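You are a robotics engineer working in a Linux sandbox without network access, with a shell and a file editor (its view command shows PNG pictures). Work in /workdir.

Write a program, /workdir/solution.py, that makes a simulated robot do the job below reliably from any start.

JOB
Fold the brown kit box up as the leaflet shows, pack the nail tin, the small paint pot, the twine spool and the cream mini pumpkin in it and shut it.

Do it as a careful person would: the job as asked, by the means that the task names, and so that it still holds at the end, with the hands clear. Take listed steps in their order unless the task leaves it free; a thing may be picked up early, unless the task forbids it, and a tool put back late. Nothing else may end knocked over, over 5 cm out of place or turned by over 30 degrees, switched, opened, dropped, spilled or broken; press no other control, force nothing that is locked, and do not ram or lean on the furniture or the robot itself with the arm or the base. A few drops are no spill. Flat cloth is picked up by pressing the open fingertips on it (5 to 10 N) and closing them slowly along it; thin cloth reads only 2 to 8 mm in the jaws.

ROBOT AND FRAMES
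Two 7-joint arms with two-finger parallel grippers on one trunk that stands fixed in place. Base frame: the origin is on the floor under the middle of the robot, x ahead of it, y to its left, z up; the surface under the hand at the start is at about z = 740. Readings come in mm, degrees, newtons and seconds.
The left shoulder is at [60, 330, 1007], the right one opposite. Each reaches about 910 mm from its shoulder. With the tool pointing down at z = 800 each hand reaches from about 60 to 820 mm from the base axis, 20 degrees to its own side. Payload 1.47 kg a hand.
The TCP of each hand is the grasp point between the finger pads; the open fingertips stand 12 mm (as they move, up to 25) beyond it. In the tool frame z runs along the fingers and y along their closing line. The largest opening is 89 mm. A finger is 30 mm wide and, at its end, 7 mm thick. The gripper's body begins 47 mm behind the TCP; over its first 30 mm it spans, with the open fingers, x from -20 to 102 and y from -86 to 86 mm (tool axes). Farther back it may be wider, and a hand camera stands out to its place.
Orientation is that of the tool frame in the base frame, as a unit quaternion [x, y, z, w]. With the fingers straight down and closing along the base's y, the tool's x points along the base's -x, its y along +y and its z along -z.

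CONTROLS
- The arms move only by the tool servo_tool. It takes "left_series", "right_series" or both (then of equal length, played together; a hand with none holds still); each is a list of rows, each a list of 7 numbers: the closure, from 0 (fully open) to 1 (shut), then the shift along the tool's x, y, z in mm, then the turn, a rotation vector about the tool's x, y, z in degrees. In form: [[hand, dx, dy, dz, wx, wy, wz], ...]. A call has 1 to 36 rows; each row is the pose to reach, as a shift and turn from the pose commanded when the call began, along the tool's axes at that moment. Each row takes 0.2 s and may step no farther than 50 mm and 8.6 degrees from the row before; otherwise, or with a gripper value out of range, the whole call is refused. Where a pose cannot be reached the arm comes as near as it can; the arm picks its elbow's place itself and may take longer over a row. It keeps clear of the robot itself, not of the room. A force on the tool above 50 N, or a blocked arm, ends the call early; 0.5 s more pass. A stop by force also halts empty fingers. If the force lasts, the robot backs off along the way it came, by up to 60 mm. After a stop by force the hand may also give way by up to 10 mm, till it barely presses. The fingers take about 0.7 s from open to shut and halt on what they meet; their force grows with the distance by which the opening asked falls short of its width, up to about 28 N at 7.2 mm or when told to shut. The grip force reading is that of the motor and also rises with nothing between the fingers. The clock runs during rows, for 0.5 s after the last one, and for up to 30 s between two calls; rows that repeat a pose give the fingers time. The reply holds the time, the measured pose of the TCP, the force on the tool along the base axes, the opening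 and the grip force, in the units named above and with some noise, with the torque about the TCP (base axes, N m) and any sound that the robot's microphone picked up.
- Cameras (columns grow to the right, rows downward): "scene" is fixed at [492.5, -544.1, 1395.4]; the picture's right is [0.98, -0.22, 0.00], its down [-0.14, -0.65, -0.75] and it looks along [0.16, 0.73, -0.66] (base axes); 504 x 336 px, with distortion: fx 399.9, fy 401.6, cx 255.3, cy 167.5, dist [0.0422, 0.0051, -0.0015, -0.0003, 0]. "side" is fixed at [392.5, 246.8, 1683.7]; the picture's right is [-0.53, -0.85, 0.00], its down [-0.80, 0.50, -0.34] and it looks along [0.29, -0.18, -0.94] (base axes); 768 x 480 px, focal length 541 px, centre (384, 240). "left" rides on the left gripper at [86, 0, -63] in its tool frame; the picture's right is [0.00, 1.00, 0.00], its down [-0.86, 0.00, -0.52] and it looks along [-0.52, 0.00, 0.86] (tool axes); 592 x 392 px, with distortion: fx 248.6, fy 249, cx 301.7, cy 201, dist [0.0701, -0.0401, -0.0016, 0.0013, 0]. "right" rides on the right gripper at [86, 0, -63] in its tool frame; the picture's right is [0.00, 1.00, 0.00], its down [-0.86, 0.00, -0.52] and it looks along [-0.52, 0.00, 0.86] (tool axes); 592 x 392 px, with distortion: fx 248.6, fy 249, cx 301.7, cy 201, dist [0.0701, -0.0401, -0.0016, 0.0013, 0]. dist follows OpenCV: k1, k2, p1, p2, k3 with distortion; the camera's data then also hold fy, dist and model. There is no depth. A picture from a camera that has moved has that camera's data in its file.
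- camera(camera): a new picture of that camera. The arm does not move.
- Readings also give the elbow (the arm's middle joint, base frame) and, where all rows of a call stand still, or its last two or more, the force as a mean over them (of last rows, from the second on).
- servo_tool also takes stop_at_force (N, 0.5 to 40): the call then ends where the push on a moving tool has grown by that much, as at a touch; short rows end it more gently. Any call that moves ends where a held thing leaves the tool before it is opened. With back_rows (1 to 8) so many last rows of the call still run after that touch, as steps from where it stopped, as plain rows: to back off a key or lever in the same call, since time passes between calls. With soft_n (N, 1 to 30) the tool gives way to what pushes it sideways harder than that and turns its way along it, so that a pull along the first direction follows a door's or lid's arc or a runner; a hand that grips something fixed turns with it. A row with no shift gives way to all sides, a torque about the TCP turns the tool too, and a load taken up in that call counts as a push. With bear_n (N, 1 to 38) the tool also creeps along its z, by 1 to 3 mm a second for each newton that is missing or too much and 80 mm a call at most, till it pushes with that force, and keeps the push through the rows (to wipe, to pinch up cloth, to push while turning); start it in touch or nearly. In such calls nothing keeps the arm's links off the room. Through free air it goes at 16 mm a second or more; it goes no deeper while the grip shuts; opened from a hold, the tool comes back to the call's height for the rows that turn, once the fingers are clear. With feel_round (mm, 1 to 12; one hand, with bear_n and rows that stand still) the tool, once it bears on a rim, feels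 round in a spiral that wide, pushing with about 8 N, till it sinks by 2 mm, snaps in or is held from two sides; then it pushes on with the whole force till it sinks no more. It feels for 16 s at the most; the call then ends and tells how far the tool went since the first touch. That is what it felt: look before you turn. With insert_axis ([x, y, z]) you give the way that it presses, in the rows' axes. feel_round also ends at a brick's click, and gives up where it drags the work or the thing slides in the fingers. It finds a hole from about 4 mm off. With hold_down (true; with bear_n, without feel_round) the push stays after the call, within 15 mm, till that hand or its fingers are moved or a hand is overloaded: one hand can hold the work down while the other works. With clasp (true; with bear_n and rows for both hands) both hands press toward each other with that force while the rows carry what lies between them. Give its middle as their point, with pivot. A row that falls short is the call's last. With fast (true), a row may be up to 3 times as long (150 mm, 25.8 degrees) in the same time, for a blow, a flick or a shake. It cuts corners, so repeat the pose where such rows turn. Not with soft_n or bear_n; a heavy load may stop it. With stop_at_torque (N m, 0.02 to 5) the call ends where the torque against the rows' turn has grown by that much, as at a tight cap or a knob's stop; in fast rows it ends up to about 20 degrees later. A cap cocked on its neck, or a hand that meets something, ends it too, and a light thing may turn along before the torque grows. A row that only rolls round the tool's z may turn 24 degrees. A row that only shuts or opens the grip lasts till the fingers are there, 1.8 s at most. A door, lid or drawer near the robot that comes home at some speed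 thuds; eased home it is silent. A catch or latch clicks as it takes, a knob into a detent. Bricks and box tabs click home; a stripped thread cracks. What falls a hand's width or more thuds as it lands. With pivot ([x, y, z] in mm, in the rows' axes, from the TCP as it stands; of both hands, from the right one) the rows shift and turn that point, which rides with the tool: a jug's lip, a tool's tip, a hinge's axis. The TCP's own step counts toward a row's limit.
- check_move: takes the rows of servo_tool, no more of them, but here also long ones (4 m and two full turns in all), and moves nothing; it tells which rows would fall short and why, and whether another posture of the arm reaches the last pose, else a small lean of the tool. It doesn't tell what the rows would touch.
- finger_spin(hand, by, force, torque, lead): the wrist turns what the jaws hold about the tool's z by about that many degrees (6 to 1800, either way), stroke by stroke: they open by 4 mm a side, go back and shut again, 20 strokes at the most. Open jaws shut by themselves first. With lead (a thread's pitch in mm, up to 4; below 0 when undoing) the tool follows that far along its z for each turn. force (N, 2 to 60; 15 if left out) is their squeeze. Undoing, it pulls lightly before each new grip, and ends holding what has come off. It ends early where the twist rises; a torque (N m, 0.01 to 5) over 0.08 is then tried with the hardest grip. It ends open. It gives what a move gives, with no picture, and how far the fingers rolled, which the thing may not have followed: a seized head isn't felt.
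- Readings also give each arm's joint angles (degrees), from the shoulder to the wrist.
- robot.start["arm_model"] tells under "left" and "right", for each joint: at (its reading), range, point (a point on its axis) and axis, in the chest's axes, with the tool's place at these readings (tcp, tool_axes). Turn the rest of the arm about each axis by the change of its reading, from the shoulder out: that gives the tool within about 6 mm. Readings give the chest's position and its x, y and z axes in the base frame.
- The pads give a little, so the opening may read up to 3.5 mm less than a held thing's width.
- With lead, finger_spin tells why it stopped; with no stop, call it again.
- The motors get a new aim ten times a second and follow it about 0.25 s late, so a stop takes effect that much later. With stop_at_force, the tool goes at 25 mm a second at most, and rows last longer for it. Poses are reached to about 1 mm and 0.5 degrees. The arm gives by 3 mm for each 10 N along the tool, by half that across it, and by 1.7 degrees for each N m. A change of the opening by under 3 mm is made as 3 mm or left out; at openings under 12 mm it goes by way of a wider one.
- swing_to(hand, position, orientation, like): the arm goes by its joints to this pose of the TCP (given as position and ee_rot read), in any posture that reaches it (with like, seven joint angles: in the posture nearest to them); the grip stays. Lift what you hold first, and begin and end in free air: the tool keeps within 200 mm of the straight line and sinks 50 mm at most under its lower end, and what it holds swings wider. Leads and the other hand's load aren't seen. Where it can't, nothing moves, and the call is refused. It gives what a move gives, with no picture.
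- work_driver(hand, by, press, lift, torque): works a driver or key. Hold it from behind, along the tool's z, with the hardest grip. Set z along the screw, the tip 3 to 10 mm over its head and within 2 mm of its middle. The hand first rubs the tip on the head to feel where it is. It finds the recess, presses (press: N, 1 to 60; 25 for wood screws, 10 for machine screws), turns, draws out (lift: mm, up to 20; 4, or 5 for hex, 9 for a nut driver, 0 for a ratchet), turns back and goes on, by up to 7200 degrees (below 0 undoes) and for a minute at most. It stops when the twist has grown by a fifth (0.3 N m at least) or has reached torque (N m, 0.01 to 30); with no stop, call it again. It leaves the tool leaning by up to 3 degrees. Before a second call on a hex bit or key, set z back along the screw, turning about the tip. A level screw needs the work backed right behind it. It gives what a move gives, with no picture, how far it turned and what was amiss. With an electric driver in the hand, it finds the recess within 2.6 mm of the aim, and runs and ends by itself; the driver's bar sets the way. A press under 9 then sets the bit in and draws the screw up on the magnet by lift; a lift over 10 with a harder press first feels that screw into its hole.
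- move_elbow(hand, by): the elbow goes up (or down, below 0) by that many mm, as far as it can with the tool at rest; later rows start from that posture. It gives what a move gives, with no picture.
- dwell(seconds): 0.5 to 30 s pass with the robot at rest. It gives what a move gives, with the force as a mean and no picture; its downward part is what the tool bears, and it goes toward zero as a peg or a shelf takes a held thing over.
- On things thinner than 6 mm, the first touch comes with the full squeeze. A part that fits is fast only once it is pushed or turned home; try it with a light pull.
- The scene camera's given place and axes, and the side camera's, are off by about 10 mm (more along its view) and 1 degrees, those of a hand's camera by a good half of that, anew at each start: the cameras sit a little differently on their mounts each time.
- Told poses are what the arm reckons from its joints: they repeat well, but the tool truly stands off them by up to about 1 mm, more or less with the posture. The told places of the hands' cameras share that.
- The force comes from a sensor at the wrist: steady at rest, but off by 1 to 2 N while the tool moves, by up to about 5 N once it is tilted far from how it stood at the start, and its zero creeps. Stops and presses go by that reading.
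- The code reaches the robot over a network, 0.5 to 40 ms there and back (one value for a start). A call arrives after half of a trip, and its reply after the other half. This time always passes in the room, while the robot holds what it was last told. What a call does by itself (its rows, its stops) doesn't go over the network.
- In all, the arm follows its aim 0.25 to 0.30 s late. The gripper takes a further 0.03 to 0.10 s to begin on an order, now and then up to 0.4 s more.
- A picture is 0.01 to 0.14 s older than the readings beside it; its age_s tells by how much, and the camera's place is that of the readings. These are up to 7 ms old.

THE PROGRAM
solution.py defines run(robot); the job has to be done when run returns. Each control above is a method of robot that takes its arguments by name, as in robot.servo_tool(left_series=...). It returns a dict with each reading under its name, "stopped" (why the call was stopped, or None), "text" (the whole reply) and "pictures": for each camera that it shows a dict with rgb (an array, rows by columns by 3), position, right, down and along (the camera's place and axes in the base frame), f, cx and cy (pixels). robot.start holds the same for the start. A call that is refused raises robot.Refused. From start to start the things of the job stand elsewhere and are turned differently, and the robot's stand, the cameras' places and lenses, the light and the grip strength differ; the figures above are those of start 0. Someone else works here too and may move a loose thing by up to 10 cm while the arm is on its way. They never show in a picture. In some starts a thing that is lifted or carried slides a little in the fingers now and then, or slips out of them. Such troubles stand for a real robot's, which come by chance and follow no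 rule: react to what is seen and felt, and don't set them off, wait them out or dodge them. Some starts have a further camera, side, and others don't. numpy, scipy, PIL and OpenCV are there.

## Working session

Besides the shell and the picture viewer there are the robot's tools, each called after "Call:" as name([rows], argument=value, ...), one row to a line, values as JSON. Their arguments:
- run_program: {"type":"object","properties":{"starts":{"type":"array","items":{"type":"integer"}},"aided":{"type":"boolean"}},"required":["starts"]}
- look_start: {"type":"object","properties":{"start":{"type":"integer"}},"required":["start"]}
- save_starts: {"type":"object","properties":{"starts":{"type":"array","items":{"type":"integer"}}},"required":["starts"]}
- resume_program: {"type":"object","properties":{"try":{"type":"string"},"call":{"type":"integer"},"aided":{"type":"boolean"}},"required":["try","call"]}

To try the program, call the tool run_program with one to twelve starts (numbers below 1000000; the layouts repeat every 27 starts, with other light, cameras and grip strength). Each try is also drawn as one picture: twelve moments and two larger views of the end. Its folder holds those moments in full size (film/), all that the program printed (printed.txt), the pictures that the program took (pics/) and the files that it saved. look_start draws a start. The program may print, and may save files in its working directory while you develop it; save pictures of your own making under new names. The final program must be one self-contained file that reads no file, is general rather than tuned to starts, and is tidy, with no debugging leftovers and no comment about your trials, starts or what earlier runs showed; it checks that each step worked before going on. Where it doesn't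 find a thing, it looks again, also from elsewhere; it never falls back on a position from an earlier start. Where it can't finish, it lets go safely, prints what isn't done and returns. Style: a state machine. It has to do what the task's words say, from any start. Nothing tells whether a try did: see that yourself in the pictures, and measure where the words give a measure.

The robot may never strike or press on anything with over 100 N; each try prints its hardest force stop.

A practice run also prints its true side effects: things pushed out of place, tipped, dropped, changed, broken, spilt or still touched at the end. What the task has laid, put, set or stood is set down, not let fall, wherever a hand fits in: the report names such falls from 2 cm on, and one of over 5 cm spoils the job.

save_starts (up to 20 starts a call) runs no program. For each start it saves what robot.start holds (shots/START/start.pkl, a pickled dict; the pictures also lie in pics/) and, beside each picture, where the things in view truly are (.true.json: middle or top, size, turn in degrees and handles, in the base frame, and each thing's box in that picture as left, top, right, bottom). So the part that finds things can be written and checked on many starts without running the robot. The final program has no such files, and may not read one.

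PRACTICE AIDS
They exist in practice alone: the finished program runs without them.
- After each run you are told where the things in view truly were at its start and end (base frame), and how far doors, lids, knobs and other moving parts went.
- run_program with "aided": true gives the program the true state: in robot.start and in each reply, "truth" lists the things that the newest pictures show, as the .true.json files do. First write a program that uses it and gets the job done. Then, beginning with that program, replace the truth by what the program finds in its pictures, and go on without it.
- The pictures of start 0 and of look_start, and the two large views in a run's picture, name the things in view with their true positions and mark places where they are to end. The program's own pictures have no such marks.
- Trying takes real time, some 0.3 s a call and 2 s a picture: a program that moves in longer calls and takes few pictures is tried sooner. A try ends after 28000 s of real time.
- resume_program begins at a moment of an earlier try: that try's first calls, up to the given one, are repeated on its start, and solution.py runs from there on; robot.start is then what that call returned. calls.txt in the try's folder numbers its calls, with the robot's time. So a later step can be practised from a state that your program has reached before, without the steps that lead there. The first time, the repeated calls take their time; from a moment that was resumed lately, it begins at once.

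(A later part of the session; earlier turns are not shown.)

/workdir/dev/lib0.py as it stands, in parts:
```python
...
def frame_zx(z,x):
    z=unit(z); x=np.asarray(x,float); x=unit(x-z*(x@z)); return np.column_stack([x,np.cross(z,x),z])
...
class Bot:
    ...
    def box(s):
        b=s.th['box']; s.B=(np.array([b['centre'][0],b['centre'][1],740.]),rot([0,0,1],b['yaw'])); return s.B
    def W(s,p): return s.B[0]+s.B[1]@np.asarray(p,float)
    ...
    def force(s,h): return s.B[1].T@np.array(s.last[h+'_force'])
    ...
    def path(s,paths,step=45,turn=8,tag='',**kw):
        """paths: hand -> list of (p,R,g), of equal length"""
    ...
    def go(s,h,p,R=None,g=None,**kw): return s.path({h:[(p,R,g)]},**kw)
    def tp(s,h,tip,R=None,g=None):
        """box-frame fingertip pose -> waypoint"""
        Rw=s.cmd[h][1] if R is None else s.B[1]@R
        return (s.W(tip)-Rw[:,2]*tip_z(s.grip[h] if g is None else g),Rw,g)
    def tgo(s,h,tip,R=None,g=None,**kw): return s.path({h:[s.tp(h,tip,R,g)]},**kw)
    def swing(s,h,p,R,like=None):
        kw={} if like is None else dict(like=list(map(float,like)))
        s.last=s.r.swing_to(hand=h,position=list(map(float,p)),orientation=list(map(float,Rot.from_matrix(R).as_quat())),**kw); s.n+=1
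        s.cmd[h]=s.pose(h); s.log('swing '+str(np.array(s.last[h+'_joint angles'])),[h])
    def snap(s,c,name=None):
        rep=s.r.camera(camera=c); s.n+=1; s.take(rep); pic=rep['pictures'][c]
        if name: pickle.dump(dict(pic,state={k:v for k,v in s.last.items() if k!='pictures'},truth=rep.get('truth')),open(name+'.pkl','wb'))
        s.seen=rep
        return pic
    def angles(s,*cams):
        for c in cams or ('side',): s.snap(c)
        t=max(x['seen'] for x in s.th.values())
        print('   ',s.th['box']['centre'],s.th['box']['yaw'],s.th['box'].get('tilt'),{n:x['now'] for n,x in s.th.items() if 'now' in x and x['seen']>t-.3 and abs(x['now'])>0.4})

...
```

```bash
cd /workdir; head -16 runs/008_start15/printed.txt | cut -c1-200
```

```text
1 3.2  | r tip[-19.9 160.2 150.6] F[-0.2 -1.2  0. ] w0.0 | l tip[-0.2 20.1 60.1] F[0.4 0.1 0.3] w89.0
2 6.2  | r tip[-20.  159.7 150.4] F[-0.5 -1.4 -0.2] w0.0
3 7.2  | l tip[ 0.2 20.  10. ] F[-0.   0.2  0.4] w89.0
4 7.9 creep | l tip[-0.3 20.4  1.6] F[ 1.4 -0.9  5.5] w89.3
5 8.7 creep | l tip[-0.4 20.6  1.5] F[ 2.9 -2.   9.3] w89.3
6 9.4 creep | l tip[-0.4 20.6  1.4] F[ 4.5 -2.  12.8] w89.3
7 11.2 drag | l tip[-3.7 21.1 -0.1] F[-2.4 -0.9  7.5] w91.2
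8 12.1  | l tip[ 1.2 19.5 77.2] F[ 0.3 -0.3 -0.2] w89.0 stopped in row 2 (left hand): the held thing left the tool; the commanded pose is now the measured one
9 13.6  | l tip[170.1 -25.1  59.8] F[-0.1  0.2  0. ] w0.0
    [465.0, 32.0, 742.0] 179.0 0 {}
11 15.2  | r tip[19.9 -0.5 20.2] F[-0.3 -1.4 -0.1] w0.0
12 15.9 creep | r tip[19.  -0.8  3.6] F[ 1.2  1.5 11.7] w0.0
13 16.7 creep | r tip[18.9 -0.7  3.3] F[ 3.8  2.8 17.1] w0.0
14 17.5 creep | r tip[18.1 -1.2  3.1] F[ 4.8  3.6 22.1] w0.0
15 19.0  | l tip[170.5  -9.9 -19.7] F[ 0.4  0.3 -0.1] w0.0 left hand out of reach, approached as far as the arm can: row 5 (row 5: the arm would meet the robot's body; short by 6.0 mm and 2.0 degrees)
16 19.8  | l tip[134.9 -10.4 -25. ] F[ 0.2 -0.2 -0.1] w0.0
```

```bash
cd /workdir; cat dev/lib0.py > solution.py; cat >> solution.py <<'EOF'
def run(robot):
    b=Bot(robot); b.snap('side'); b.box()
    def at(th,r=36):
        ph=np.radians(np.interp(th,[0,60,90,120],[40,35,15,5])); t=np.radians(th)
        R=frame_zx([-np.sin(ph),.15,-np.cos(ph)],[1,0,0])
        c=np.array([86.5+r*np.cos(t)+1.5*np.sin(t),-10,1.5+r*np.sin(t)-1.5*np.cos(t)])
        return b.tp('left',c+15*R[:,0],R)
    Rl=frame_zx([-.7,0.15,-1],[1,0,0])
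    b.tgo('left',[165,-10,10],Rl); b.tgo('left',[160,-10,-25]); b.tgo('left',[135,-10,-25])
    lo=0
    for hi in (60,75,90,105,120,135,150,165,175):
        b.path({'left':[at(t) for t in np.arange(lo,hi+1,5)]},tag=f'fold {hi}'); b.angles()
        lo=hi-65 if hi>70 else 5
        b.path({'left':[at(t) for t in np.arange(hi,lo-1,-10)]},tag=f'back {lo}'); b.angles()
    robot.dwell(seconds=10); b.angles()
    robot.dwell(seconds=30); b.angles()
EOF
```

```text
(no output)
```

Call:
resume_program(try="008_start15", call=14, aided=true)

```text
start 15: the program ran to its end; ended at 115 s after 44 calls; force stops 0; side effects: kit box is still touched; kit box right side is still touched; picture: runs/009_start15/film.png
truly, at the start (base frame, mm): brown kit box middle [544.0, 51.0, 741.0], turned 169.0 degrees; nail tin middle [733.0, 9.0, 753.0], turned -32.0 degrees; brown kit box inside top [544.0, 50.0, 743.0], turned 169.0 degrees; small paint pot middle [772.0, 210.0, 757.0], turned -19.0 degrees; twine spool middle [787.0, 92.0, 757.0], turned 103.0 degrees; cream mini pumpkin middle [818.0, -106.0, 758.0], turned 15.0 degrees; brown kit box right front ear middle [455.0, 177.0, 741.0], turned to -0.0 degrees (shut 90.0, open 0.0); brown kit box right lid wing middle [407.0, -136.0, 741.0], turned to 0.0 degrees (shut 90.0, open 0.0); brown kit box inner wall middle [574.0, 209.0, 741.0], turned to 0.0 degrees (shut 90.0, open 0.0); brown kit box lid middle [506.0, -151.0, 741.0], turned to 0.0 degrees (shut 90.0, open 0.0); brown kit box wall top middle [569.0, 182.0, 741.0], turned to -0.0 degrees (shut 90.0, open 0.0); brown kit box front wall middle [564.0, 155.0, 741.0], turned to -0.0 degrees (shut 90.0, open 0.0); brown kit box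 right back ear middle [416.0, -32.0, 741.0], turned to 0.0 degrees (shut 90.0, open 0.0); brown kit box back wall middle [525.0, -53.0, 741.0], turned to -0.0 degrees (shut 90.0, open 0.0); brown kit box lid flap middle [488.0, -246.0, 741.0], turned to 0.0 degrees (shut 90.0, open 0.0); brown kit box right side middle [435.0, 72.0, 741.0], turned to 0.0 degrees (shut 90.0, open 0.0)
truly, at the end (base frame, mm): brown kit box middle [470.0, 35.0, 741.0], turned 179.0 degrees; nail tin middle [733.0, 9.0, 753.0], turned -32.0 degrees; brown kit box inside top [470.0, 33.0, 743.0], turned 179.0 degrees; small paint pot middle [772.0, 210.0, 757.0], turned -19.0 degrees; twine spool middle [787.0, 92.0, 757.0], turned 103.0 degrees; cream mini pumpkin middle [818.0, -106.0, 758.0], turned 15.0 degrees; brown kit box right side middle [392.0, 36.0, 764.0], turned to 109.8 degrees (shut 90.0, open 0.0); brown kit box right front ear middle [377.0, 138.0, 770.0], turned to -36.5 degrees (shut 90.0, open 0.0); brown kit box back wall middle [468.0, -71.0, 741.0], turned to 0.0 degrees (shut 90.0, open 0.0); brown kit box right back ear middle [375.0, -63.0, 769.0], turned to -36.5 degrees (shut 90.0, open 0.0); brown kit box front wall middle [472.0, 141.0, 742.0], turned to 0.0 degrees (shut 90.0, open 0.0); brown kit box left side middle [581.0, 33.0, 742.0], turned to 0.0 degrees (shut 90.0, open 0.0); brown kit box wall top middle [472.0, 168.0, 742.0], turned to -0.0 degrees (shut 90.0, open 0.0); brown kit box left back ear middle [579.0, -72.0, 742.0], turned to 0.1 degrees (shut 90.0, open 0.0); brown kit box inner wall middle [472.0, 195.0, 742.0], turned to -0.0 degrees (shut 90.0, open 0.0); brown kit box left front ear middle [582.0, 141.0, 742.0], turned to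 0.0 degrees (shut 90.0, open 0.0)
truly, parts that move: brown kit box right front ear turns from 90 (shut) to 0 (open) degrees: -0 at the start, -76.2 to -0 on the way, -36.5 at the end; brown kit box right lid wing turns from 90 (shut) to 0 (open) degrees: 0 at the start, 0 to 0 on the way, 0 at the end; brown kit box inner wall turns from 90 (shut) to 0 (open) degrees: 0 at the start, 0 to 0 on the way, -0 at the end; brown kit box lid turns from 90 (shut) to 0 (open) degrees: 0 at the start, 0 to 0 on the way, 0 at the end; brown kit box wall top turns from 90 (shut) to 0 (open) degrees: -0 at the start, -0 to -0 on the way, -0 at the end; brown kit box front wall turns from 90 (shut) to 0 (open) degrees: -0 at the start, -0 to -0 on the way, 0 at the end; brown kit box right back ear turns from 90 (shut) to 0 (open) degrees: 0 at the start, -76.2 to 0 on the way, -36.5 at the end; brown kit box back wall turns from 90 (shut) to 0 (open) degrees: -0 at the start, -0 to -0 on the way, 0 at the end
.9  -8.3  -2.8] F[ 0.3  0.2 -0.3] w0.0
    [468.0, 35.0, 741.0] 179.0 0 {'right side': 26.3}
9 29.1 fold 75 | l tip[112.5  -8.4  30.2] F[ 4.6 -0.9  0. ] w0.0
    [469.0, 35.0, 741.0] 179.0 0 {'right side': 69.7}
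11 31.1 back 10 | l tip[132.8  -7.5   0.8] F[0.4 0.2 0. ] w0.0
    [469.0, 35.0, 741.0] 179.0 0 {'right side': 33.1}
13 35.1 fold 90 | l tip[104.   -7.4  35. ] F[4.7 0.8 1.7] w0.0
    [469.0, 35.0, 741.0] 179.0 0 {'right side': 83.5}
15 37.1 back 25 | l tip[130.6  -8.    9.7] F[-0.1  0.4  0.1] w0.0
    [469.0, 35.0, 741.0] 179.0 0 {'right side': 40.8}
17 41.2 fold 105 | l tip[94.1 -8.9 35.7] F[4.2 1.5 2.6] w0.0
    [469.0, 35.0, 741.0] 179.0 0 {'right side': 99.4}
19 43.2 back 40 | l tip[125.   -8.3  17.6] F[0.4 0.4 0. ] w0.0
    [469.0, 35.0, 741.0] 179.0 0 {'right side': 48.7}
21 47.2 fold 120 | l tip[85.7 -9.5 33.4] F[ 3.7 -0.4  2.1] w0.0
    [469.0, 35.0, 741.0] 179.0 0 {'right side': 113.1}
23 49.3 back 55 | l tip[118.4  -8.1  24.3] F[-0.1  0.6 -0.1] w0.0
    [469.0, 35.0, 741.0] 179.0 0 {'right side': 56.9}
25 53.3 fold 135 | l tip[77.7 -9.4 28.6] F[2.6 0.  3.4] w0.0
    [469.0, 35.0, 741.0] 179.0 0 {'right side': 128.6}
27 55.6 back 70 | l tip[111.   -9.2  30.5] F[ 0.5 -0.2 -0.1] w0.0
    [469.0, 35.0, 741.0] 179.0 0 {'right side': 71.3}
29 59.6 fold 150 | l tip[72.1 -9.4 23.8] F[ 7.2 -2.5 10.7] w0.0
    [469.0, 35.0, 741.0] 179.0 0 {'right side': 140.5, 'right back ear': -10.6, 'right front ear': -10.6}
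31 61.6 back 85 | l tip[102.2  -9.9  33.8] F[ 0.5  0.4 -0.1] w0.0
    [469.0, 35.0, 741.0] 179.0 0 {'right side': 85.6, 'right back ear': -0.7, 'right front ear': -0.7}
33 65.6 fold 165 | l tip[69.  -9.6 19.4] F[12.9 -6.2 21.2] w0.0
    [470.0, 35.0, 741.0] 179.0 0 {'right side': 148.6, 'right back ear': -31.2, 'right front ear': -31.2}
35 67.6 back 100 | l tip[93.5 -9.5 34.4] F[0.9 0.4 0.1] w0.0
    [470.0, 35.0, 741.0] 179.0 0 {'right side': 99.5, 'right back ear': -19.2, 'right front ear': -19.2}
37 71.4 fold 175 | l tip[66.  -9.4 13.2] F[ 9.1 -4.3 19.9] w0.0
    [470.0, 35.0, 741.0] 179.0 0 {'right side': 160.6, 'right back ear': -76.2, 'right front ear': -76.2}
39 74.2 back 110 | l tip[87.7 -9.7 33.4] F[ 1.8 -0.1 -0.3] w0.0
    [470.0, 35.0, 741.0] 179.0 0 {'right side': 109.1, 'right back ear': -36.5, 'right front ear': -36.5}
    [470.0, 35.0, 741.0] 179.0 0 {'right side': 109.8, 'right back ear': -36.5, 'right front ear': -36.5}
    [470.0, 35.0, 741.0] 179.0 0 {'right side': 109.8, 'right back ear': -36.5, 'right front ear': -36.5}
```

```bash
cd /workdir; cat dev/lib0.py > solution.py; cat >> solution.py <<'EOF'
def run(robot):
    b=Bot(robot); b.snap('side'); b.box()
    b.go('left',b.W([100,-150,150]),g=0)
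    Y=-55
    def R_(ph): return frame_zx([np.sin(np.radians(ph)),0,-np.cos(np.radians(ph))],[0,-1,0])
    def pad(c,ph,g=0):
        R=R_(ph); out=R[:,1]*np.sign(-R[0,1])
        return b.tp('left',np.array(c)-out*44.5*(1-g),R,g)
    p,R,_=pad([-145,Y-60,100],4); b.swing('left',p,R)
    b.path({'left':[pad([-141,Y,60],4),pad([-141,Y,8],4)]})
    for z in (2,1,0,-1,-2,-3):
        b.path({'left':[pad([-141,Y,z],4)]},tag=f'z{z}')
        if b.force('left')[2]>2.5: break
    for x in (-136,-134,-132,-130,-128,-126):
        b.path({'left':[pad([x,Y,z],4)]},tag=f'x{x}')
        if b.force('left')[0]<-7: break
    z+=1
    for a in (3,6,10,20,30,45):
        t=np.radians(a); b.path({'left':[pad([x+48.5*(1-np.cos(t)),Y,z+48.5*np.sin(t)*(1 if a<20 else .9)],4+a/3)]},tag=f'a{a}'); b.angles()
    def at(th,r=36):
        ph=np.interp(th,[0,60,90],[20,30,20]); t=np.radians(th)
        return pad([-(86.5+r*np.cos(t)+1.5*np.sin(t)),Y,1.5+r*np.sin(t)-1.5*np.cos(t)],ph)
    def sweep(a,c): b.path({'left':[at(t) for t in np.linspace(a,c,int(abs(a-c)/8)+2)]},tag=f'to {c}'); b.angles()
    sweep(50,95); sweep(95,25); sweep(25,95); sweep(95,25); sweep(25,95)
    robot.dwell(seconds=30); b.go('left',None,tag='dwelt')
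    for t in (85,75,65,55,45,25): b.path({'left':[at(t)]*3},tag=f'to {t}'); b.angles()
EOF
```

```text
(no output)
```

Call:
resume_program(try="008_start15", call=14, aided=true)

```text
start 15: the program ran to its end; ended at 88 s after 48 calls; force stops 0; side effects: kit box is still touched; picture: runs/010_start15/film.png
truly, at the start (base frame, mm): brown kit box middle [544.0, 51.0, 741.0], turned 169.0 degrees; nail tin middle [733.0, 9.0, 753.0], turned -32.0 degrees; brown kit box inside top [544.0, 50.0, 743.0], turned 169.0 degrees; small paint pot middle [772.0, 210.0, 757.0], turned -19.0 degrees; twine spool middle [787.0, 92.0, 757.0], turned 103.0 degrees; cream mini pumpkin middle [818.0, -106.0, 758.0], turned 15.0 degrees; brown kit box right front ear middle [455.0, 177.0, 741.0], turned to -0.0 degrees (shut 90.0, open 0.0); brown kit box right lid wing middle [407.0, -136.0, 741.0], turned to 0.0 degrees (shut 90.0, open 0.0); brown kit box inner wall middle [574.0, 209.0, 741.0], turned to 0.0 degrees (shut 90.0, open 0.0); brown kit box lid middle [506.0, -151.0, 741.0], turned to 0.0 degrees (shut 90.0, open 0.0); brown kit box wall top middle [569.0, 182.0, 741.0], turned to -0.0 degrees (shut 90.0, open 0.0); brown kit box front wall middle [564.0, 155.0, 741.0], turned to -0.0 degrees (shut 90.0, open 0.0); brown kit box right back ear middle [416.0, -32.0, 741.0], turned to 0.0 degrees (shut 90.0, open 0.0); brown kit box back wall middle [525.0, -53.0, 741.0], turned to -0.0 degrees (shut 90.0, open 0.0); brown kit box lid flap middle [488.0, -246.0, 741.0], turned to 0.0 degrees (shut 90.0, open 0.0); brown kit box right side middle [435.0, 72.0, 741.0], turned to 0.0 degrees (shut 90.0, open 0.0)
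truly, at the end (base frame, mm): brown kit box middle [468.0, 36.0, 741.0], turned 180.0 degrees; nail tin middle [733.0, 9.0, 753.0], turned -32.0 degrees; brown kit box inside top [468.0, 34.0, 743.0], turned 180.0 degrees; small paint pot middle [772.0, 210.0, 757.0], turned -19.0 degrees; twine spool middle [787.0, 92.0, 757.0], turned 103.0 degrees; cream mini pumpkin middle [818.0, -106.0, 758.0], turned 15.0 degrees; brown kit box left side middle [578.0, 35.0, 742.0], turned to 0.0 degrees (shut 90.0, open 0.0); brown kit box left front ear middle [578.0, 143.0, 742.0], turned to 0.0 degrees (shut 90.0, open 0.0); brown kit box right side middle [357.0, 36.0, 742.0], turned to 0.0 degrees (shut 90.0, open 0.0); brown kit box back wall middle [467.0, -70.0, 741.0], turned to 0.0 degrees (shut 90.0, open 0.0); brown kit box front wall middle [468.0, 141.0, 742.0], turned to 0.0 degrees (shut 90.0, open 0.0); brown kit box wall top middle [468.0, 169.0, 742.0], turned to -0.0 degrees (shut 90.0, open 0.0); brown kit box right back ear middle [357.0, -69.0, 742.0], turned to 0.0 degrees (shut 90.0, open 0.0); brown kit box inner wall middle [468.0, 196.0, 742.0], turned to -0.0 degrees (shut 90.0, open 0.0); brown kit box right front ear middle [357.0, 143.0, 742.0], turned to 0.0 degrees (shut 90.0, open 0.0); brown kit box left back ear middle [578.0, -70.0, 742.0], turned to 0.1 degrees (shut 90.0, open 0.0)
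truly, parts that move: brown kit box right front ear turns from 90 (shut) to 0 (open) degrees: -0 at the start, -0 to -0 on the way, 0 at the end; brown kit box right lid wing turns from 90 (shut) to 0 (open) degrees: 0 at the start, 0 to 0 on the way, 0 at the end; brown kit box inner wall turns from 90 (shut) to 0 (open) degrees: 0 at the start, 0 to 0 on the way, -0 at the end; brown kit box lid turns from 90 (shut) to 0 (open) degrees: 0 at the start, 0 to 0 on the way, 0 at the end; brown kit box wall top turns from 90 (shut) to 0 (open) degrees: -0 at the start, -0 to -0 on the way, -0 at the end; brown kit box front wall turns from 90 (shut) to 0 (open) degrees: -0 at the start, -0 to -0 on the way, 0 at the end; brown kit box right back ear turns from 90 (shut) to 0 (open) degrees: 0 at the start, 0 to 0 on the way, 0 at the end; brown kit box back wall turns from 90 (shut) to 0 (open) degrees: -0 at the start, -0 to -0 on the way, 0 at the end
3] F[ 0.3  0.4 -0.3] w89.0
3 23.9 swing [ 53.2  29.1 -39.2 103.7  22.1  59.   93.5] | l tip[-100.1 -115.   102.8] F[ 0.1 -0.1  0.3] w89.0
4 25.2  | l tip[-97.3 -55.5  12.1] F[ 0.1  0.1 -0.3] w89.0
5 26.0 z2 | l tip[-96.5 -54.5   5.8] F[-0.   0.2  0.1] w89.0
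6 26.7 z1 | l tip[-96.4 -54.5   4.9] F[-0.3  0.2  0.2] w89.0
7 27.5 z0 | l tip[-96.9 -54.2   4.9] F[ 0.6 -0.4  1.7] w89.0
8 28.3 z-1 | l tip[-97.4 -54.2   4.6] F[ 0.  -0.4  2.8] w89.3
9 29.0 x-136 | l tip[-93.5 -54.5   4.4] F[-1.5  0.3  2.6] w89.0
10 29.8 x-134 | l tip[-91.3 -54.3   4.5] F[-1.4 -0.2  2.5] w89.0
11 30.6 x-132 | l tip[-90.7 -54.4   4.5] F[-5.   0.3  0.8] w89.0
12 31.3 x-130 | l tip[-90.4 -54.5   4.5] F[-7.8  1.5 -0.2] w89.0
13 32.1 a3 | l tip[-89.8 -55.2   8.2] F[-8.1  1.  -1.2] w89.3
    [467.0, 35.0, 741.0] 179.0 0 {'left side': 3.5}
15 32.9 a6 | l tip[-89.6 -55.6  11.9] F[-6.6  0.8 -0.9] w89.0
    [467.0, 35.0, 741.0] 180.0 0 {'left side': 6.9}
17 33.6 a10 | l tip[-89.  -55.6  15.5] F[-7.4  0.2 -2.2] w89.0
    [467.0, 35.0, 741.0] 180.0 0 {'left side': 10.0}
19 34.6 a20 | l tip[-83.6 -55.   24.2] F[ 0.2  0.2 -0.3] w89.0
    [467.0, 35.0, 741.0] 180.0 0 {}
21 35.4 a30 | l tip[-80.9 -54.4  33.3] F[ 0.2  0.  -0.1] w89.0
    [467.0, 35.0, 741.0] 180.0 0 {}
23 37.0 a45 | l tip[-74.2 -54.8  45.3] F[ 0.1  0.  -0.5] w89.0
    [467.0, 35.0, 741.0] 180.0 0 {}
25 39.1 to 95 | l tip[-44.1 -54.7  52.9] F[ 0.1  0.  -0.1] w89.0
    [467.0, 35.0, 741.0] 180.0 0 {}
27 41.7 to 25 | l tip[-79.8 -54.8  33.5] F[0.1 0.3 0. ] w89.0
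    [467.0, 35.0, 741.0] 180.0 0 {}
29 44.3 to 95 | l tip[-44.3 -54.8  52.8] F[-0.   0.2  0.1] w89.0
    [467.0, 35.0, 741.0] 180.0 0 {}
31 46.9 to 25 | l tip[-80.1 -54.8  34. ] F[0.1 0.1 0.1] w89.0
    [467.0, 35.0, 741.0] 180.0 0 {}
33 49.5 to 95 | l tip[-43.3 -54.7  53.1] F[0.6 0.2 0. ] w89.0
    [467.0, 35.0, 741.0] 180.0 0 {}
35 80.8 dwelt | l tip[-43.7 -54.8  53.1] F[0.2 0.4 0.1] w89.0
36 82.0 to 85 | l tip[-50.3 -54.8  53.7] F[-0.   0.1 -0.2] w89.0
    [467.0, 36.0, 741.0] 180.0 0 {}
38 83.2 to 75 | l tip[-58.1 -54.4  55.2] F[0.2 0.2 0. ] w89.0
    [468.0, 36.0, 741.0] 180.0 0 {}
40 84.4 to 65 | l tip[-65.  -54.5  54.5] F[0.1 0.2 0. ] w89.0
    [468.0, 36.0, 741.0] 180.0 0 {}
42 85.5 to 55 | l tip[-70.4 -54.4  52.5] F[ 0.2  0.1 -0.2] w89.0
    [468.0, 36.0, 741.0] 180.0 0 {}
44 86.7 to 45 | l tip[-74.8 -54.9  46.7] F[ 0.2  0.1 -0.3] w89.0
    [468.0, 36.0, 741.0] 180.0 0 {}
46 87.9 to 25 | l tip[-80.2 -54.6  34.3] F[ 0.4  0.4 -0.1] w89.0
    [468.0, 36.0, 741.0] 180.0 0 {}
```

```bash
cd /workdir; head -14 $(ls -d runs/* | tail -1)/printed.txt | cut -c1-220
```

```text
2 19.0  | l tip[ 101.4 -150.4  138.3] F[ 0.3  0.4 -0.3] w89.0
3 23.9 swing [ 53.2  29.1 -39.2 103.7  22.1  59.   93.5] | l tip[-100.1 -115.   102.8] F[ 0.1 -0.1  0.3] w89.0
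4 25.2  | l tip[-97.3 -55.5  12.1] F[ 0.1  0.1 -0.3] w89.0
5 26.0 z2 | l tip[-96.5 -54.5   5.8] F[-0.   0.2  0.1] w89.0
6 26.7 z1 | l tip[-96.4 -54.5   4.9] F[-0.3  0.2  0.2] w89.0
7 27.5 z0 | l tip[-96.9 -54.2   4.9] F[ 0.6 -0.4  1.7] w89.0
8 28.3 z-1 | l tip[-97.4 -54.2   4.6] F[ 0.  -0.4  2.8] w89.3
9 29.0 x-136 | l tip[-93.5 -54.5   4.4] F[-1.5  0.3  2.6] w89.0
10 29.8 x-134 | l tip[-91.3 -54.3   4.5] F[-1.4 -0.2  2.5] w89.0
11 30.6 x-132 | l tip[-90.7 -54.4   4.5] F[-5.   0.3  0.8] w89.0
12 31.3 x-130 | l tip[-90.4 -54.5   4.5] F[-7.8  1.5 -0.2] w89.0
13 32.1 a3 | l tip[-89.8 -55.2   8.2] F[-8.1  1.  -1.2] w89.3
    [467.0, 35.0, 741.0] 179.0 0 {'left side': 3.5}
15 32.9 a6 | l tip[-89.6 -55.6  11.9] F[-6.6  0.8 -0.9] w89.0
```

```bash
cd /workdir; cat dev/lib0.py > solution.py; cat >> solution.py <<'EOF'
def run(robot):
    b=Bot(robot); b.snap('side'); b.box()
    b.go('left',b.W([100,-150,150]),g=0)
    Y=-55
    def R_(ph): return frame_zx([np.sin(np.radians(ph)),0,-np.cos(np.radians(ph))],[0,-1,0])
    def pad(c,ph,g=0):
        R=R_(ph); out=R[:,1]*np.sign(-R[0,1])
        return b.tp('left',np.array(c)-out*44.5*(1-g),R,g)
    p,R,_=pad([-145,Y-60,100],4); b.swing('left',p,R)
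    b.path({'left':[pad([-141,Y,60],3),pad([-141,Y,8],3),pad([-141,Y,0],3),pad([-136,Y,0],3),pad([-132,Y,0],3),pad([-128,Y,0],3)]})
    for a in (6,10,13,16,20,25,30):
        t=np.radians(a); b.path({'left':[pad([-86.5-41.5*np.cos(t),Y,1.0+41.5*np.sin(t)+2*min(1,a/10)],3-a*.35)]},tag=f'a{a}')
        if a in (13,20,30): b.angles()
    b.path({'left':[pad([-140,Y,15],3),pad([-145,Y,3],3)]}); b.angles()
    def at(th,r=36):
        ph=np.interp(th,[0,60,90],[20,30,20]); t=np.radians(th)
        return pad([-(86.5+r*np.cos(t)+1.5*np.sin(t)),Y,1.5+r*np.sin(t)-1.5*np.cos(t)],ph)
    b.path({'left':[pad([-140,Y,3],15),pad([-130,Y,4],20),pad([-122,Y,15],30)]}); b.angles()
    def sweep(a,c): b.path({'left':[at(t) for t in np.linspace(a,c,int(abs(a-c)/8)+2)]},tag=f'to {c}'); b.angles()
    sweep(40,95); sweep(95,20); sweep(20,95); sweep(95,20); sweep(20,95)
    robot.dwell(seconds=30); b.go('left',None,tag='dwelt')
    for t in (80,65,50,20): b.path({'left':[at(t)]*3},tag=f'to {t}'); b.angles()
EOF
```

```text
(no output)
```

Call:
resume_program(try="008_start15", call=14, aided=true)

```text
start 15: the program ran to its end; ended at 85 s after 38 calls; force stops 0; side effects: kit box is still touched; picture: runs/011_start15/film.png
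truly, at the start (base frame, mm): brown kit box middle [544.0, 51.0, 741.0], turned 169.0 degrees; nail tin middle [733.0, 9.0, 753.0], turned -32.0 degrees; brown kit box inside top [544.0, 50.0, 743.0], turned 169.0 degrees; small paint pot middle [772.0, 210.0, 757.0], turned -19.0 degrees; twine spool middle [787.0, 92.0, 757.0], turned 103.0 degrees; cream mini pumpkin middle [818.0, -106.0, 758.0], turned 15.0 degrees; brown kit box right front ear middle [455.0, 177.0, 741.0], turned to -0.0 degrees (shut 90.0, open 0.0); brown kit box right lid wing middle [407.0, -136.0, 741.0], turned to 0.0 degrees (shut 90.0, open 0.0); brown kit box inner wall middle [574.0, 209.0, 741.0], turned to 0.0 degrees (shut 90.0, open 0.0); brown kit box lid middle [506.0, -151.0, 741.0], turned to 0.0 degrees (shut 90.0, open 0.0); brown kit box wall top middle [569.0, 182.0, 741.0], turned to -0.0 degrees (shut 90.0, open 0.0); brown kit box front wall middle [564.0, 155.0, 741.0], turned to -0.0 degrees (shut 90.0, open 0.0); brown kit box right back ear middle [416.0, -32.0, 741.0], turned to 0.0 degrees (shut 90.0, open 0.0); brown kit box back wall middle [525.0, -53.0, 741.0], turned to -0.0 degrees (shut 90.0, open 0.0); brown kit box lid flap middle [488.0, -246.0, 741.0], turned to 0.0 degrees (shut 90.0, open 0.0); brown kit box right side middle [435.0, 72.0, 741.0], turned to 0.0 degrees (shut 90.0, open 0.0)
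truly, at the end (base frame, mm): brown kit box middle [466.0, 36.0, 741.0], turned -179.0 degrees; nail tin middle [733.0, 9.0, 753.0], turned -32.0 degrees; brown kit box inside top [466.0, 35.0, 743.0], turned -179.0 degrees; small paint pot middle [772.0, 210.0, 757.0], turned -19.0 degrees; twine spool middle [787.0, 92.0, 757.0], turned 103.0 degrees; cream mini pumpkin middle [818.0, -106.0, 758.0], turned 15.0 degrees; brown kit box left side middle [568.0, 37.0, 760.0], turned to 51.1 degrees (shut 90.0, open 0.0); brown kit box left front ear middle [566.0, 145.0, 760.0], turned to 0.0 degrees (shut 90.0, open 0.0); brown kit box right side middle [355.0, 35.0, 742.0], turned to 0.0 degrees (shut 90.0, open 0.0); brown kit box back wall middle [467.0, -69.0, 741.0], turned to 0.0 degrees (shut 90.0, open 0.0); brown kit box front wall middle [465.0, 142.0, 742.0], turned to 0.0 degrees (shut 90.0, open 0.0); brown kit box wall top middle [465.0, 169.0, 742.0], turned to -0.0 degrees (shut 90.0, open 0.0); brown kit box right back ear middle [357.0, -70.0, 742.0], turned to 0.0 degrees (shut 90.0, open 0.0); brown kit box inner wall middle [464.0, 196.0, 742.0], turned to -0.0 degrees (shut 90.0, open 0.0); brown kit box left back ear middle [569.0, -68.0, 760.0], turned to 0.1 degrees (shut 90.0, open 0.0); brown kit box right front ear middle [354.0, 143.0, 742.0], turned to 0.0 degrees (shut 90.0, open 0.0)
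truly, parts that move: brown kit box right front ear turns from 90 (shut) to 0 (open) degrees: -0 at the start, -0 to -0 on the way, 0 at the end; brown kit box right lid wing turns from 90 (shut) to 0 (open) degrees: 0 at the start, 0 to 0 on the way, 0 at the end; brown kit box inner wall turns from 90 (shut) to 0 (open) degrees: 0 at the start, 0 to 0 on the way, -0 at the end; brown kit box lid turns from 90 (shut) to 0 (open) degrees: 0 at the start, 0 to 0 on the way, 0 at the end; brown kit box wall top turns from 90 (shut) to 0 (open) degrees: -0 at the start, -0 to -0 on the way, -0 at the end; brown kit box front wall turns from 90 (shut) to 0 (open) degrees: -0 at the start, -0 to -0 on the way, 0 at the end; brown kit box right back ear turns from 90 (shut) to 0 (open) degrees: 0 at the start, 0 to 0 on the way, 0 at the end; brown kit box back wall turns from 90 (shut) to 0 (open) degrees: -0 at the start, -0 to -0 on the way, 0 at the end
2 18.9  | l tip[ 101.6 -149.8  138.5] F[0.2 0.  0. ] w89.0
3 23.7 swing [ 53.6  29.1 -39.6 103.7  22.4  59.   93.3] | l tip[-100.6 -114.6  103.7] F[-0.1  0.3  0. ] w89.0
4 25.9  | l tip[-89.2 -56.9   4.4] F[-10.1   0.1  -0.6] w89.3
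5 26.6 a6 | l tip[-88.4 -57.3   9.1] F[-10.5   0.2  -1.1] w89.3
6 27.4 a10 | l tip[-87.5 -57.4  11.1] F[-10.   -1.1  -1.6] w89.3
7 28.1 a13 | l tip[-87.3 -57.5  11.8] F[-9.7 -0.5 -1.9] w89.3
    [466.0, 35.0, 741.0] 180.0 0 {'left side': 14.1}
9 28.9 a16 | l tip[-86.7 -57.2  12.8] F[-10.1  -0.9  -1.9] w89.3
10 29.7 a20 | l tip[-85.6 -57.5  15.2] F[-10.   -1.1  -1.3] w89.3
    [466.0, 35.0, 741.0] 180.0 0 {'left side': 20.7}
12 30.5 a25 | l tip[-84.2 -57.5  17.3] F[-9.3 -1.6 -1. ] w89.3
13 32.0 a30 | l tip[-78.8 -55.6  18.1] F[-0.1 -0.   0.2] w89.0
    [466.0, 35.0, 741.0] 180.0 0 {'left side': 5.9}
15 33.4  | l tip[-100.8  -55.9    5. ] F[0.2 0.2 0. ] w89.0
    [466.0, 35.0, 741.0] 180.0 0 {'left side': 5.9}
17 35.0  | l tip[-89.1 -56.4  39.6] F[-9.6  1.2  0.3] w89.3
    [465.0, 36.0, 741.0] -180.0 0 {'left side': 22.9}
19 37.2 to 95 | l tip[-46.7 -56.5  54.7] F[-4.3 -0.1  1.9] w89.0
    [465.0, 36.0, 741.0] -180.0 0 {'left side': 85.4}
21 40.0 to 20 | l tip[-80.3 -56.   30.4] F[0.1 0.3 0. ] w89.0
    [465.0, 36.0, 741.0] -180.0 0 {'left side': 41.7}
23 42.8 to 95 | l tip[-45.4 -55.7  53.6] F[-4.1  0.5  0.1] w89.0
    [465.0, 36.0, 741.0] -180.0 0 {'left side': 87.9}
25 45.5 to 20 | l tip[-80.5 -55.8  29.6] F[-0.   0.2  0.2] w89.0
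    [466.0, 36.0, 741.0] -180.0 0 {'left side': 44.4}
27 48.3 to 95 | l tip[-45.6 -55.7  53.8] F[-3.8  0.5  0.9] w89.0
    [466.0, 36.0, 741.0] -180.0 0 {'left side': 87.7}
29 79.7 dwelt | l tip[-45.3 -56.1  53.7] F[-3.6 -0.1  1.3] w89.0
30 80.8 to 80 | l tip[-54.1 -55.5  54.4] F[-1.5  0.3 -0.6] w89.0
    [466.0, 36.0, 741.0] -179.0 0 {'left side': 76.0}
32 82.0 to 65 | l tip[-64.3 -56.   54. ] F[-0.8  0.2 -0.4] w89.0
    [466.0, 36.0, 741.0] -179.0 0 {'left side': 61.6}
34 83.2 to 50 | l tip[-71.7 -55.7  48.7] F[0.2 0.3 0.1] w89.0
    [466.0, 36.0, 741.0] -179.0 0 {'left side': 51.1}
36 84.5 to 20 | l tip[-80.3 -55.7  30. ] F[-0.   0.4 -0.2] w89.0
    [466.0, 36.0, 741.0] -179.0 0 {'left side': 51.1}
```

```bash
cd /workdir; cat dev/lib0.py > solution.py; cat >> solution.py <<'EOF'
def run(robot):
    b=Bot(robot); b.snap('side'); b.box()
    Y=-55
    def R_(ph): return frame_zx([np.sin(np.radians(ph)),0,-np.cos(np.radians(ph))],[0,-1,0])
    def pad(c,ph,g=0):
        R=R_(ph); out=R[:,1]*np.sign(-R[0,1])
        return b.tp('left',np.array(c)-out*44.5*(1-g),R,g)
    def at(th,r=36):
        ph=np.interp(th,[0,60,90],[20,30,35]); t=np.radians(th)
        return pad([-(86.5+r*np.cos(t)+1.5*np.sin(t)),Y,1.5+r*np.sin(t)-1.5*np.cos(t)],ph)
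    def sweep(a,c): b.path({'left':[at(t) for t in np.linspace(a,c,int(abs(a-c)/8)+2)]},tag=f'to {c}'); b.angles()
    sweep(20,138); sweep(138,45)
    for n in (10,30,90):
        sweep(45,138)
        for k in range(max(1,n//30)): robot.dwell(seconds=min(n,30))
        b.go('left',None,tag=f'dwelt {n}'); sweep(138,45)
    robot.dwell(seconds=30); b.angles(); robot.dwell(seconds=30); b.angles()
EOF
```

```text
(no output)
```

Call:
resume_program(try="011_start15", call=21, aided=true)

```text
start 15: the program ran to its end; ended at 251 s after 29 calls; force stops 0; side effects: kit box is still touched; picture: runs/012_start15/film.png
truly, at the start (base frame, mm): brown kit box middle [544.0, 51.0, 741.0], turned 169.0 degrees; nail tin middle [733.0, 9.0, 753.0], turned -32.0 degrees; brown kit box inside top [544.0, 50.0, 743.0], turned 169.0 degrees; small paint pot middle [772.0, 210.0, 757.0], turned -19.0 degrees; twine spool middle [787.0, 92.0, 757.0], turned 103.0 degrees; cream mini pumpkin middle [818.0, -106.0, 758.0], turned 15.0 degrees; brown kit box right front ear middle [455.0, 177.0, 741.0], turned to -0.0 degrees (shut 90.0, open 0.0); brown kit box right lid wing middle [407.0, -136.0, 741.0], turned to 0.0 degrees (shut 90.0, open 0.0); brown kit box inner wall middle [574.0, 209.0, 741.0], turned to 0.0 degrees (shut 90.0, open 0.0); brown kit box lid middle [506.0, -151.0, 741.0], turned to 0.0 degrees (shut 90.0, open 0.0); brown kit box wall top middle [569.0, 182.0, 741.0], turned to -0.0 degrees (shut 90.0, open 0.0); brown kit box front wall middle [564.0, 155.0, 741.0], turned to -0.0 degrees (shut 90.0, open 0.0); brown kit box right back ear middle [416.0, -32.0, 741.0], turned to 0.0 degrees (shut 90.0, open 0.0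); brown kit box back wall middle [525.0, -53.0, 741.0], turned to -0.0 degrees (shut 90.0, open 0.0); brown kit box lid flap middle [488.0, -246.0, 741.0], turned to 0.0 degrees (shut 90.0, open 0.0); brown kit box right side middle [435.0, 72.0, 741.0], turned to 0.0 degrees (shut 90.0, open 0.0)
truly, at the end (base frame, mm): brown kit box middle [468.0, 36.0, 741.0], turned -179.0 degrees; nail tin middle [733.0, 9.0, 753.0], turned -32.0 degrees; brown kit box inside top [468.0, 35.0, 743.0], turned -179.0 degrees; small paint pot middle [772.0, 210.0, 757.0], turned -19.0 degrees; twine spool middle [787.0, 92.0, 757.0], turned 103.0 degrees; cream mini pumpkin middle [818.0, -106.0, 758.0], turned 15.0 degrees; brown kit box left side middle [578.0, 38.0, 742.0], turned to 0.0 degrees (shut 90.0, open 0.0); brown kit box left front ear middle [577.0, 145.0, 742.0], turned to 0.0 degrees (shut 90.0, open 0.0); brown kit box right side middle [357.0, 35.0, 742.0], turned to 0.0 degrees (shut 90.0, open 0.0); brown kit box back wall middle [469.0, -69.0, 741.0], turned to 0.0 degrees (shut 90.0, open 0.0); brown kit box front wall middle [466.0, 142.0, 742.0], turned to 0.0 degrees (shut 90.0, open 0.0); brown kit box wall top middle [466.0, 170.0, 742.0], turned to -0.0 degrees (shut 90.0, open 0.0); brown kit box right back ear middle [358.0, -70.0, 742.0], turned to 0.0 degrees (shut 90.0, open 0.0); brown kit box inner wall middle [466.0, 196.0, 742.0], turned to -0.0 degrees (shut 90.0, open 0.0); brown kit box right front ear middle [356.0, 142.0, 742.0], turned to -0.0 degrees (shut 90.0, open 0.0); brown kit box left back ear middle [579.0, -67.0, 742.0], turned to 0.0 degrees (shut 90.0, open 0.0)
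truly, parts that move: brown kit box right front ear turns from 90 (shut) to 0 (open) degrees: -0 at the start, -0 to -0 on the way, -0 at the end; brown kit box right lid wing turns from 90 (shut) to 0 (open) degrees: 0 at the start, 0 to 0 on the way, 0 at the end; brown kit box inner wall turns from 90 (shut) to 0 (open) degrees: 0 at the start, 0 to 0 on the way, -0 at the end; brown kit box lid turns from 90 (shut) to 0 (open) degrees: 0 at the start, 0 to 0 on the way, 0 at the end; brown kit box wall top turns from 90 (shut) to 0 (open) degrees: -0 at the start, -0 to -0 on the way, -0 at the end; brown kit box front wall turns from 90 (shut) to 0 (open) degrees: -0 at the start, -0 to -0 on the way, 0 at the end; brown kit box right back ear turns from 90 (shut) to 0 (open) degrees: 0 at the start, 0 to 0 on the way, 0 at the end; brown kit box back wall turns from 90 (shut) to 0 (open) degrees: -0 at the start, -0 to -0 on the way, 0 at the end
2 32.5 to 138 | l tip[-19.5 -53.2  51.7] F[-0.1  0.1 -0.3] w89.0
    [465.0, 35.0, 741.0] -180.0 0 {}
4 35.7 to 45 | l tip[-68.7 -52.8  45.7] F[-0.1 -0.  -0.2] w89.0
    [465.0, 35.0, 741.0] -180.0 0 {}
6 38.9 to 138 | l tip[-19.6 -53.3  51.4] F[-0.   0.1  0.1] w89.0
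    [465.0, 35.0, 741.0] -180.0 0 {}
8 50.2 dwelt 10 | l tip[-19.7 -53.4  51.4] F[0.3 0.2 0. ] w89.0
9 53.4 to 45 | l tip[-68.8 -53.3  45.4] F[ 0.2  0.3 -0.3] w89.0
    [466.0, 36.0, 741.0] -180.0 0 {}
11 56.6 to 138 | l tip[-19.1 -53.3  51.5] F[ 0.1  0.3 -0.2] w89.0
    [466.0, 36.0, 741.0] -180.0 0 {}
13 87.9 dwelt 30 | l tip[-19.3 -53.5  51.5] F[-0.   0.5 -0.1] w89.0
14 91.0 to 45 | l tip[-68.5 -52.9  46.2] F[ 0.2  0.5 -0.3] w89.0
    [466.0, 36.0, 741.0] -179.0 0 {}
16 94.4 to 138 | l tip[-19.2 -53.8  51.9] F[0.2 0.4 0.2] w89.0
    [466.0, 36.0, 741.0] -179.0 0 {}
18 186.7 dwelt 90 | l tip[-19.3 -53.6  51.9] F[0.2 0.3 0.1] w89.0
19 189.9 to 45 | l tip[-68.9 -53.3  45.9] F[ 0.4  0.3 -0.1] w89.0
    [467.0, 36.0, 741.0] -179.0 0 {}
    [467.0, 36.0, 741.0] -179.0 0 {}
    [468.0, 36.0, 741.0] -179.0 0 {}
```

```bash
cd /workdir; sed -n '13,16p;34,37p' runs/011_start15/calls.txt; sed -i 's/for n in (10,30,90)/for n in (10,30,60)/; s/    robot.dwell(seconds=30); b.angles(); robot.dwell(seconds=30); b.angles()/    robot.dwell(seconds=20); b.angles()/' solution.py
```

```text
13 16.7 s servo_tool
14 17.5 s servo_tool
15 17.5 s camera
16 18.9 s servo_tool
34 37.2 s camera
35 40.0 s servo_tool
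36 40.0 s camera
37 42.8 s servo_tool
```

Call:
resume_program(try="011_start15", call=35, aided=true)

```text
start 15: the program ran to its end; ended at 191 s after 26 calls; force stops 0; side effects: kit box is still touched; picture: runs/013_start15/film.png
truly, at the start (base frame, mm): brown kit box middle [544.0, 51.0, 741.0], turned 169.0 degrees; nail tin middle [733.0, 9.0, 753.0], turned -32.0 degrees; brown kit box inside top [544.0, 50.0, 743.0], turned 169.0 degrees; small paint pot middle [772.0, 210.0, 757.0], turned -19.0 degrees; twine spool middle [787.0, 92.0, 757.0], turned 103.0 degrees; cream mini pumpkin middle [818.0, -106.0, 758.0], turned 15.0 degrees; brown kit box right front ear middle [455.0, 177.0, 741.0], turned to -0.0 degrees (shut 90.0, open 0.0); brown kit box right lid wing middle [407.0, -136.0, 741.0], turned to 0.0 degrees (shut 90.0, open 0.0); brown kit box inner wall middle [574.0, 209.0, 741.0], turned to 0.0 degrees (shut 90.0, open 0.0); brown kit box lid middle [506.0, -151.0, 741.0], turned to 0.0 degrees (shut 90.0, open 0.0); brown kit box wall top middle [569.0, 182.0, 741.0], turned to -0.0 degrees (shut 90.0, open 0.0); brown kit box front wall middle [564.0, 155.0, 741.0], turned to -0.0 degrees (shut 90.0, open 0.0); brown kit box right back ear middle [416.0, -32.0, 741.0], turned to 0.0 degrees (shut 90.0, open 0.0); brown kit box back wall middle [525.0, -53.0, 741.0], turned to -0.0 degrees (shut 90.0, open 0.0); brown kit box lid flap middle [488.0, -246.0, 741.0], turned to 0.0 degrees (shut 90.0, open 0.0); brown kit box right side middle [435.0, 72.0, 741.0], turned to 0.0 degrees (shut 90.0, open 0.0)
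truly, at the end (base frame, mm): brown kit box middle [467.0, 37.0, 741.0], turned -179.0 degrees; nail tin middle [733.0, 9.0, 753.0], turned -32.0 degrees; brown kit box inside top [467.0, 35.0, 743.0], turned -179.0 degrees; small paint pot middle [772.0, 210.0, 757.0], turned -19.0 degrees; twine spool middle [787.0, 92.0, 757.0], turned 103.0 degrees; cream mini pumpkin middle [818.0, -106.0, 758.0], turned 15.0 degrees; brown kit box left side middle [557.0, 38.0, 765.0], turned to 80.5 degrees (shut 90.0, open 0.0); brown kit box left front ear middle [556.0, 146.0, 765.0], turned to -1.3 degrees (shut 90.0, open 0.0); brown kit box right side middle [356.0, 35.0, 742.0], turned to 0.0 degrees (shut 90.0, open 0.0); brown kit box back wall middle [468.0, -69.0, 741.0], turned to 0.0 degrees (shut 90.0, open 0.0); brown kit box front wall middle [465.0, 143.0, 741.0], turned to -0.0 degrees (shut 90.0, open 0.0); brown kit box wall top middle [464.0, 170.0, 742.0], turned to -0.0 degrees (shut 90.0, open 0.0); brown kit box right back ear middle [358.0, -70.0, 742.0], turned to 0.0 degrees (shut 90.0, open 0.0); brown kit box inner wall middle [464.0, 197.0, 742.0], turned to -0.0 degrees (shut 90.0, open 0.0); brown kit box left back ear middle [559.0, -67.0, 765.0], turned to -1.3 degrees (shut 90.0, open 0.0); brown kit box right front ear middle [354.0, 142.0, 742.0], turned to -0.0 degrees (shut 90.0, open 0.0)
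truly, parts that move: brown kit box right front ear turns from 90 (shut) to 0 (open) degrees: -0 at the start, -0 to -0 on the way, -0 at the end; brown kit box right lid wing turns from 90 (shut) to 0 (open) degrees: 0 at the start, 0 to 0 on the way, 0 at the end; brown kit box inner wall turns from 90 (shut) to 0 (open) degrees: 0 at the start, 0 to 0 on the way, -0 at the end; brown kit box lid turns from 90 (shut) to 0 (open) degrees: 0 at the start, 0 to 0 on the way, 0 at the end; brown kit box wall top turns from 90 (shut) to 0 (open) degrees: -0 at the start, -0 to -0 on the way, -0 at the end; brown kit box front wall turns from 90 (shut) to 0 (open) degrees: -0 at the start, -0 to -0 on the way, -0 at the end; brown kit box right back ear turns from 90 (shut) to 0 (open) degrees: 0 at the start, 0 to 0 on the way, 0 at the end; brown kit box back wall turns from 90 (shut) to 0 (open) degrees: -0 at the start, -0 to -0 on the way, 0 at the end
2 43.8 to 138 | l tip[-26.9 -54.5  53.8] F[-2.7 -0.4  3. ] w89.0
    [465.0, 36.0, 741.0] -180.0 0 {'left side': 133.9}
4 47.0 to 45 | l tip[-73.3 -54.3  45.5] F[ 0.   0.3 -0.1] w89.0
    [466.0, 36.0, 741.0] -180.0 0 {'left side': 67.8}
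6 50.2 to 138 | l tip[-26.8 -54.5  53. ] F[-4.8  0.7  2.2] w89.0
    [466.0, 36.0, 741.0] -180.0 0 {'left side': 134.5}
8 61.5 dwelt 10 | l tip[-26.5 -54.8  52.8] F[-4.7  0.4  1.7] w89.0
9 64.7 to 45 | l tip[-73.9 -54.7  45.4] F[ 0.3  0.3 -0.3] w89.0
    [466.0, 36.0, 741.0] -179.0 0 {'left side': 80.1, 'left front ear': -1.4, 'left back ear': -1.4}
11 67.8 to 138 | l tip[-26.6 -54.3  53. ] F[-4.1  0.6  2.3] w89.0
    [466.0, 36.0, 741.0] -179.0 0 {'left side': 135.1, 'left front ear': -1.6, 'left back ear': -1.6}
13 99.1 dwelt 30 | l tip[-26.4 -54.5  52.9] F[-4.6 -0.2  2.2] w89.0
14 102.4 to 45 | l tip[-73.7 -54.5  45.8] F[0.4 0.1 0.3] w89.0
    [466.0, 36.0, 741.0] -179.0 0 {'left side': 80.5, 'left front ear': -1.3, 'left back ear': -1.3}
16 105.6 to 138 | l tip[-26.9 -54.4  52.9] F[-4.3  0.7  2.6] w89.0
    [466.0, 36.0, 741.0] -179.0 0 {'left side': 135.1, 'left front ear': -1.6, 'left back ear': -1.6}
18 167.4 dwelt 60 | l tip[-26.7 -54.9  53. ] F[-3.7 -0.1  2.9] w89.0
19 170.8 to 45 | l tip[-73.3 -54.5  45.6] F[0.3 0.2 0.2] w89.0
    [466.0, 37.0, 741.0] -179.0 0 {'left side': 80.5, 'left front ear': -1.3, 'left back ear': -1.4}
    [467.0, 37.0, 741.0] -179.0 0 {'left side': 80.5, 'left front ear': -1.3, 'left back ear': -1.3}
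```

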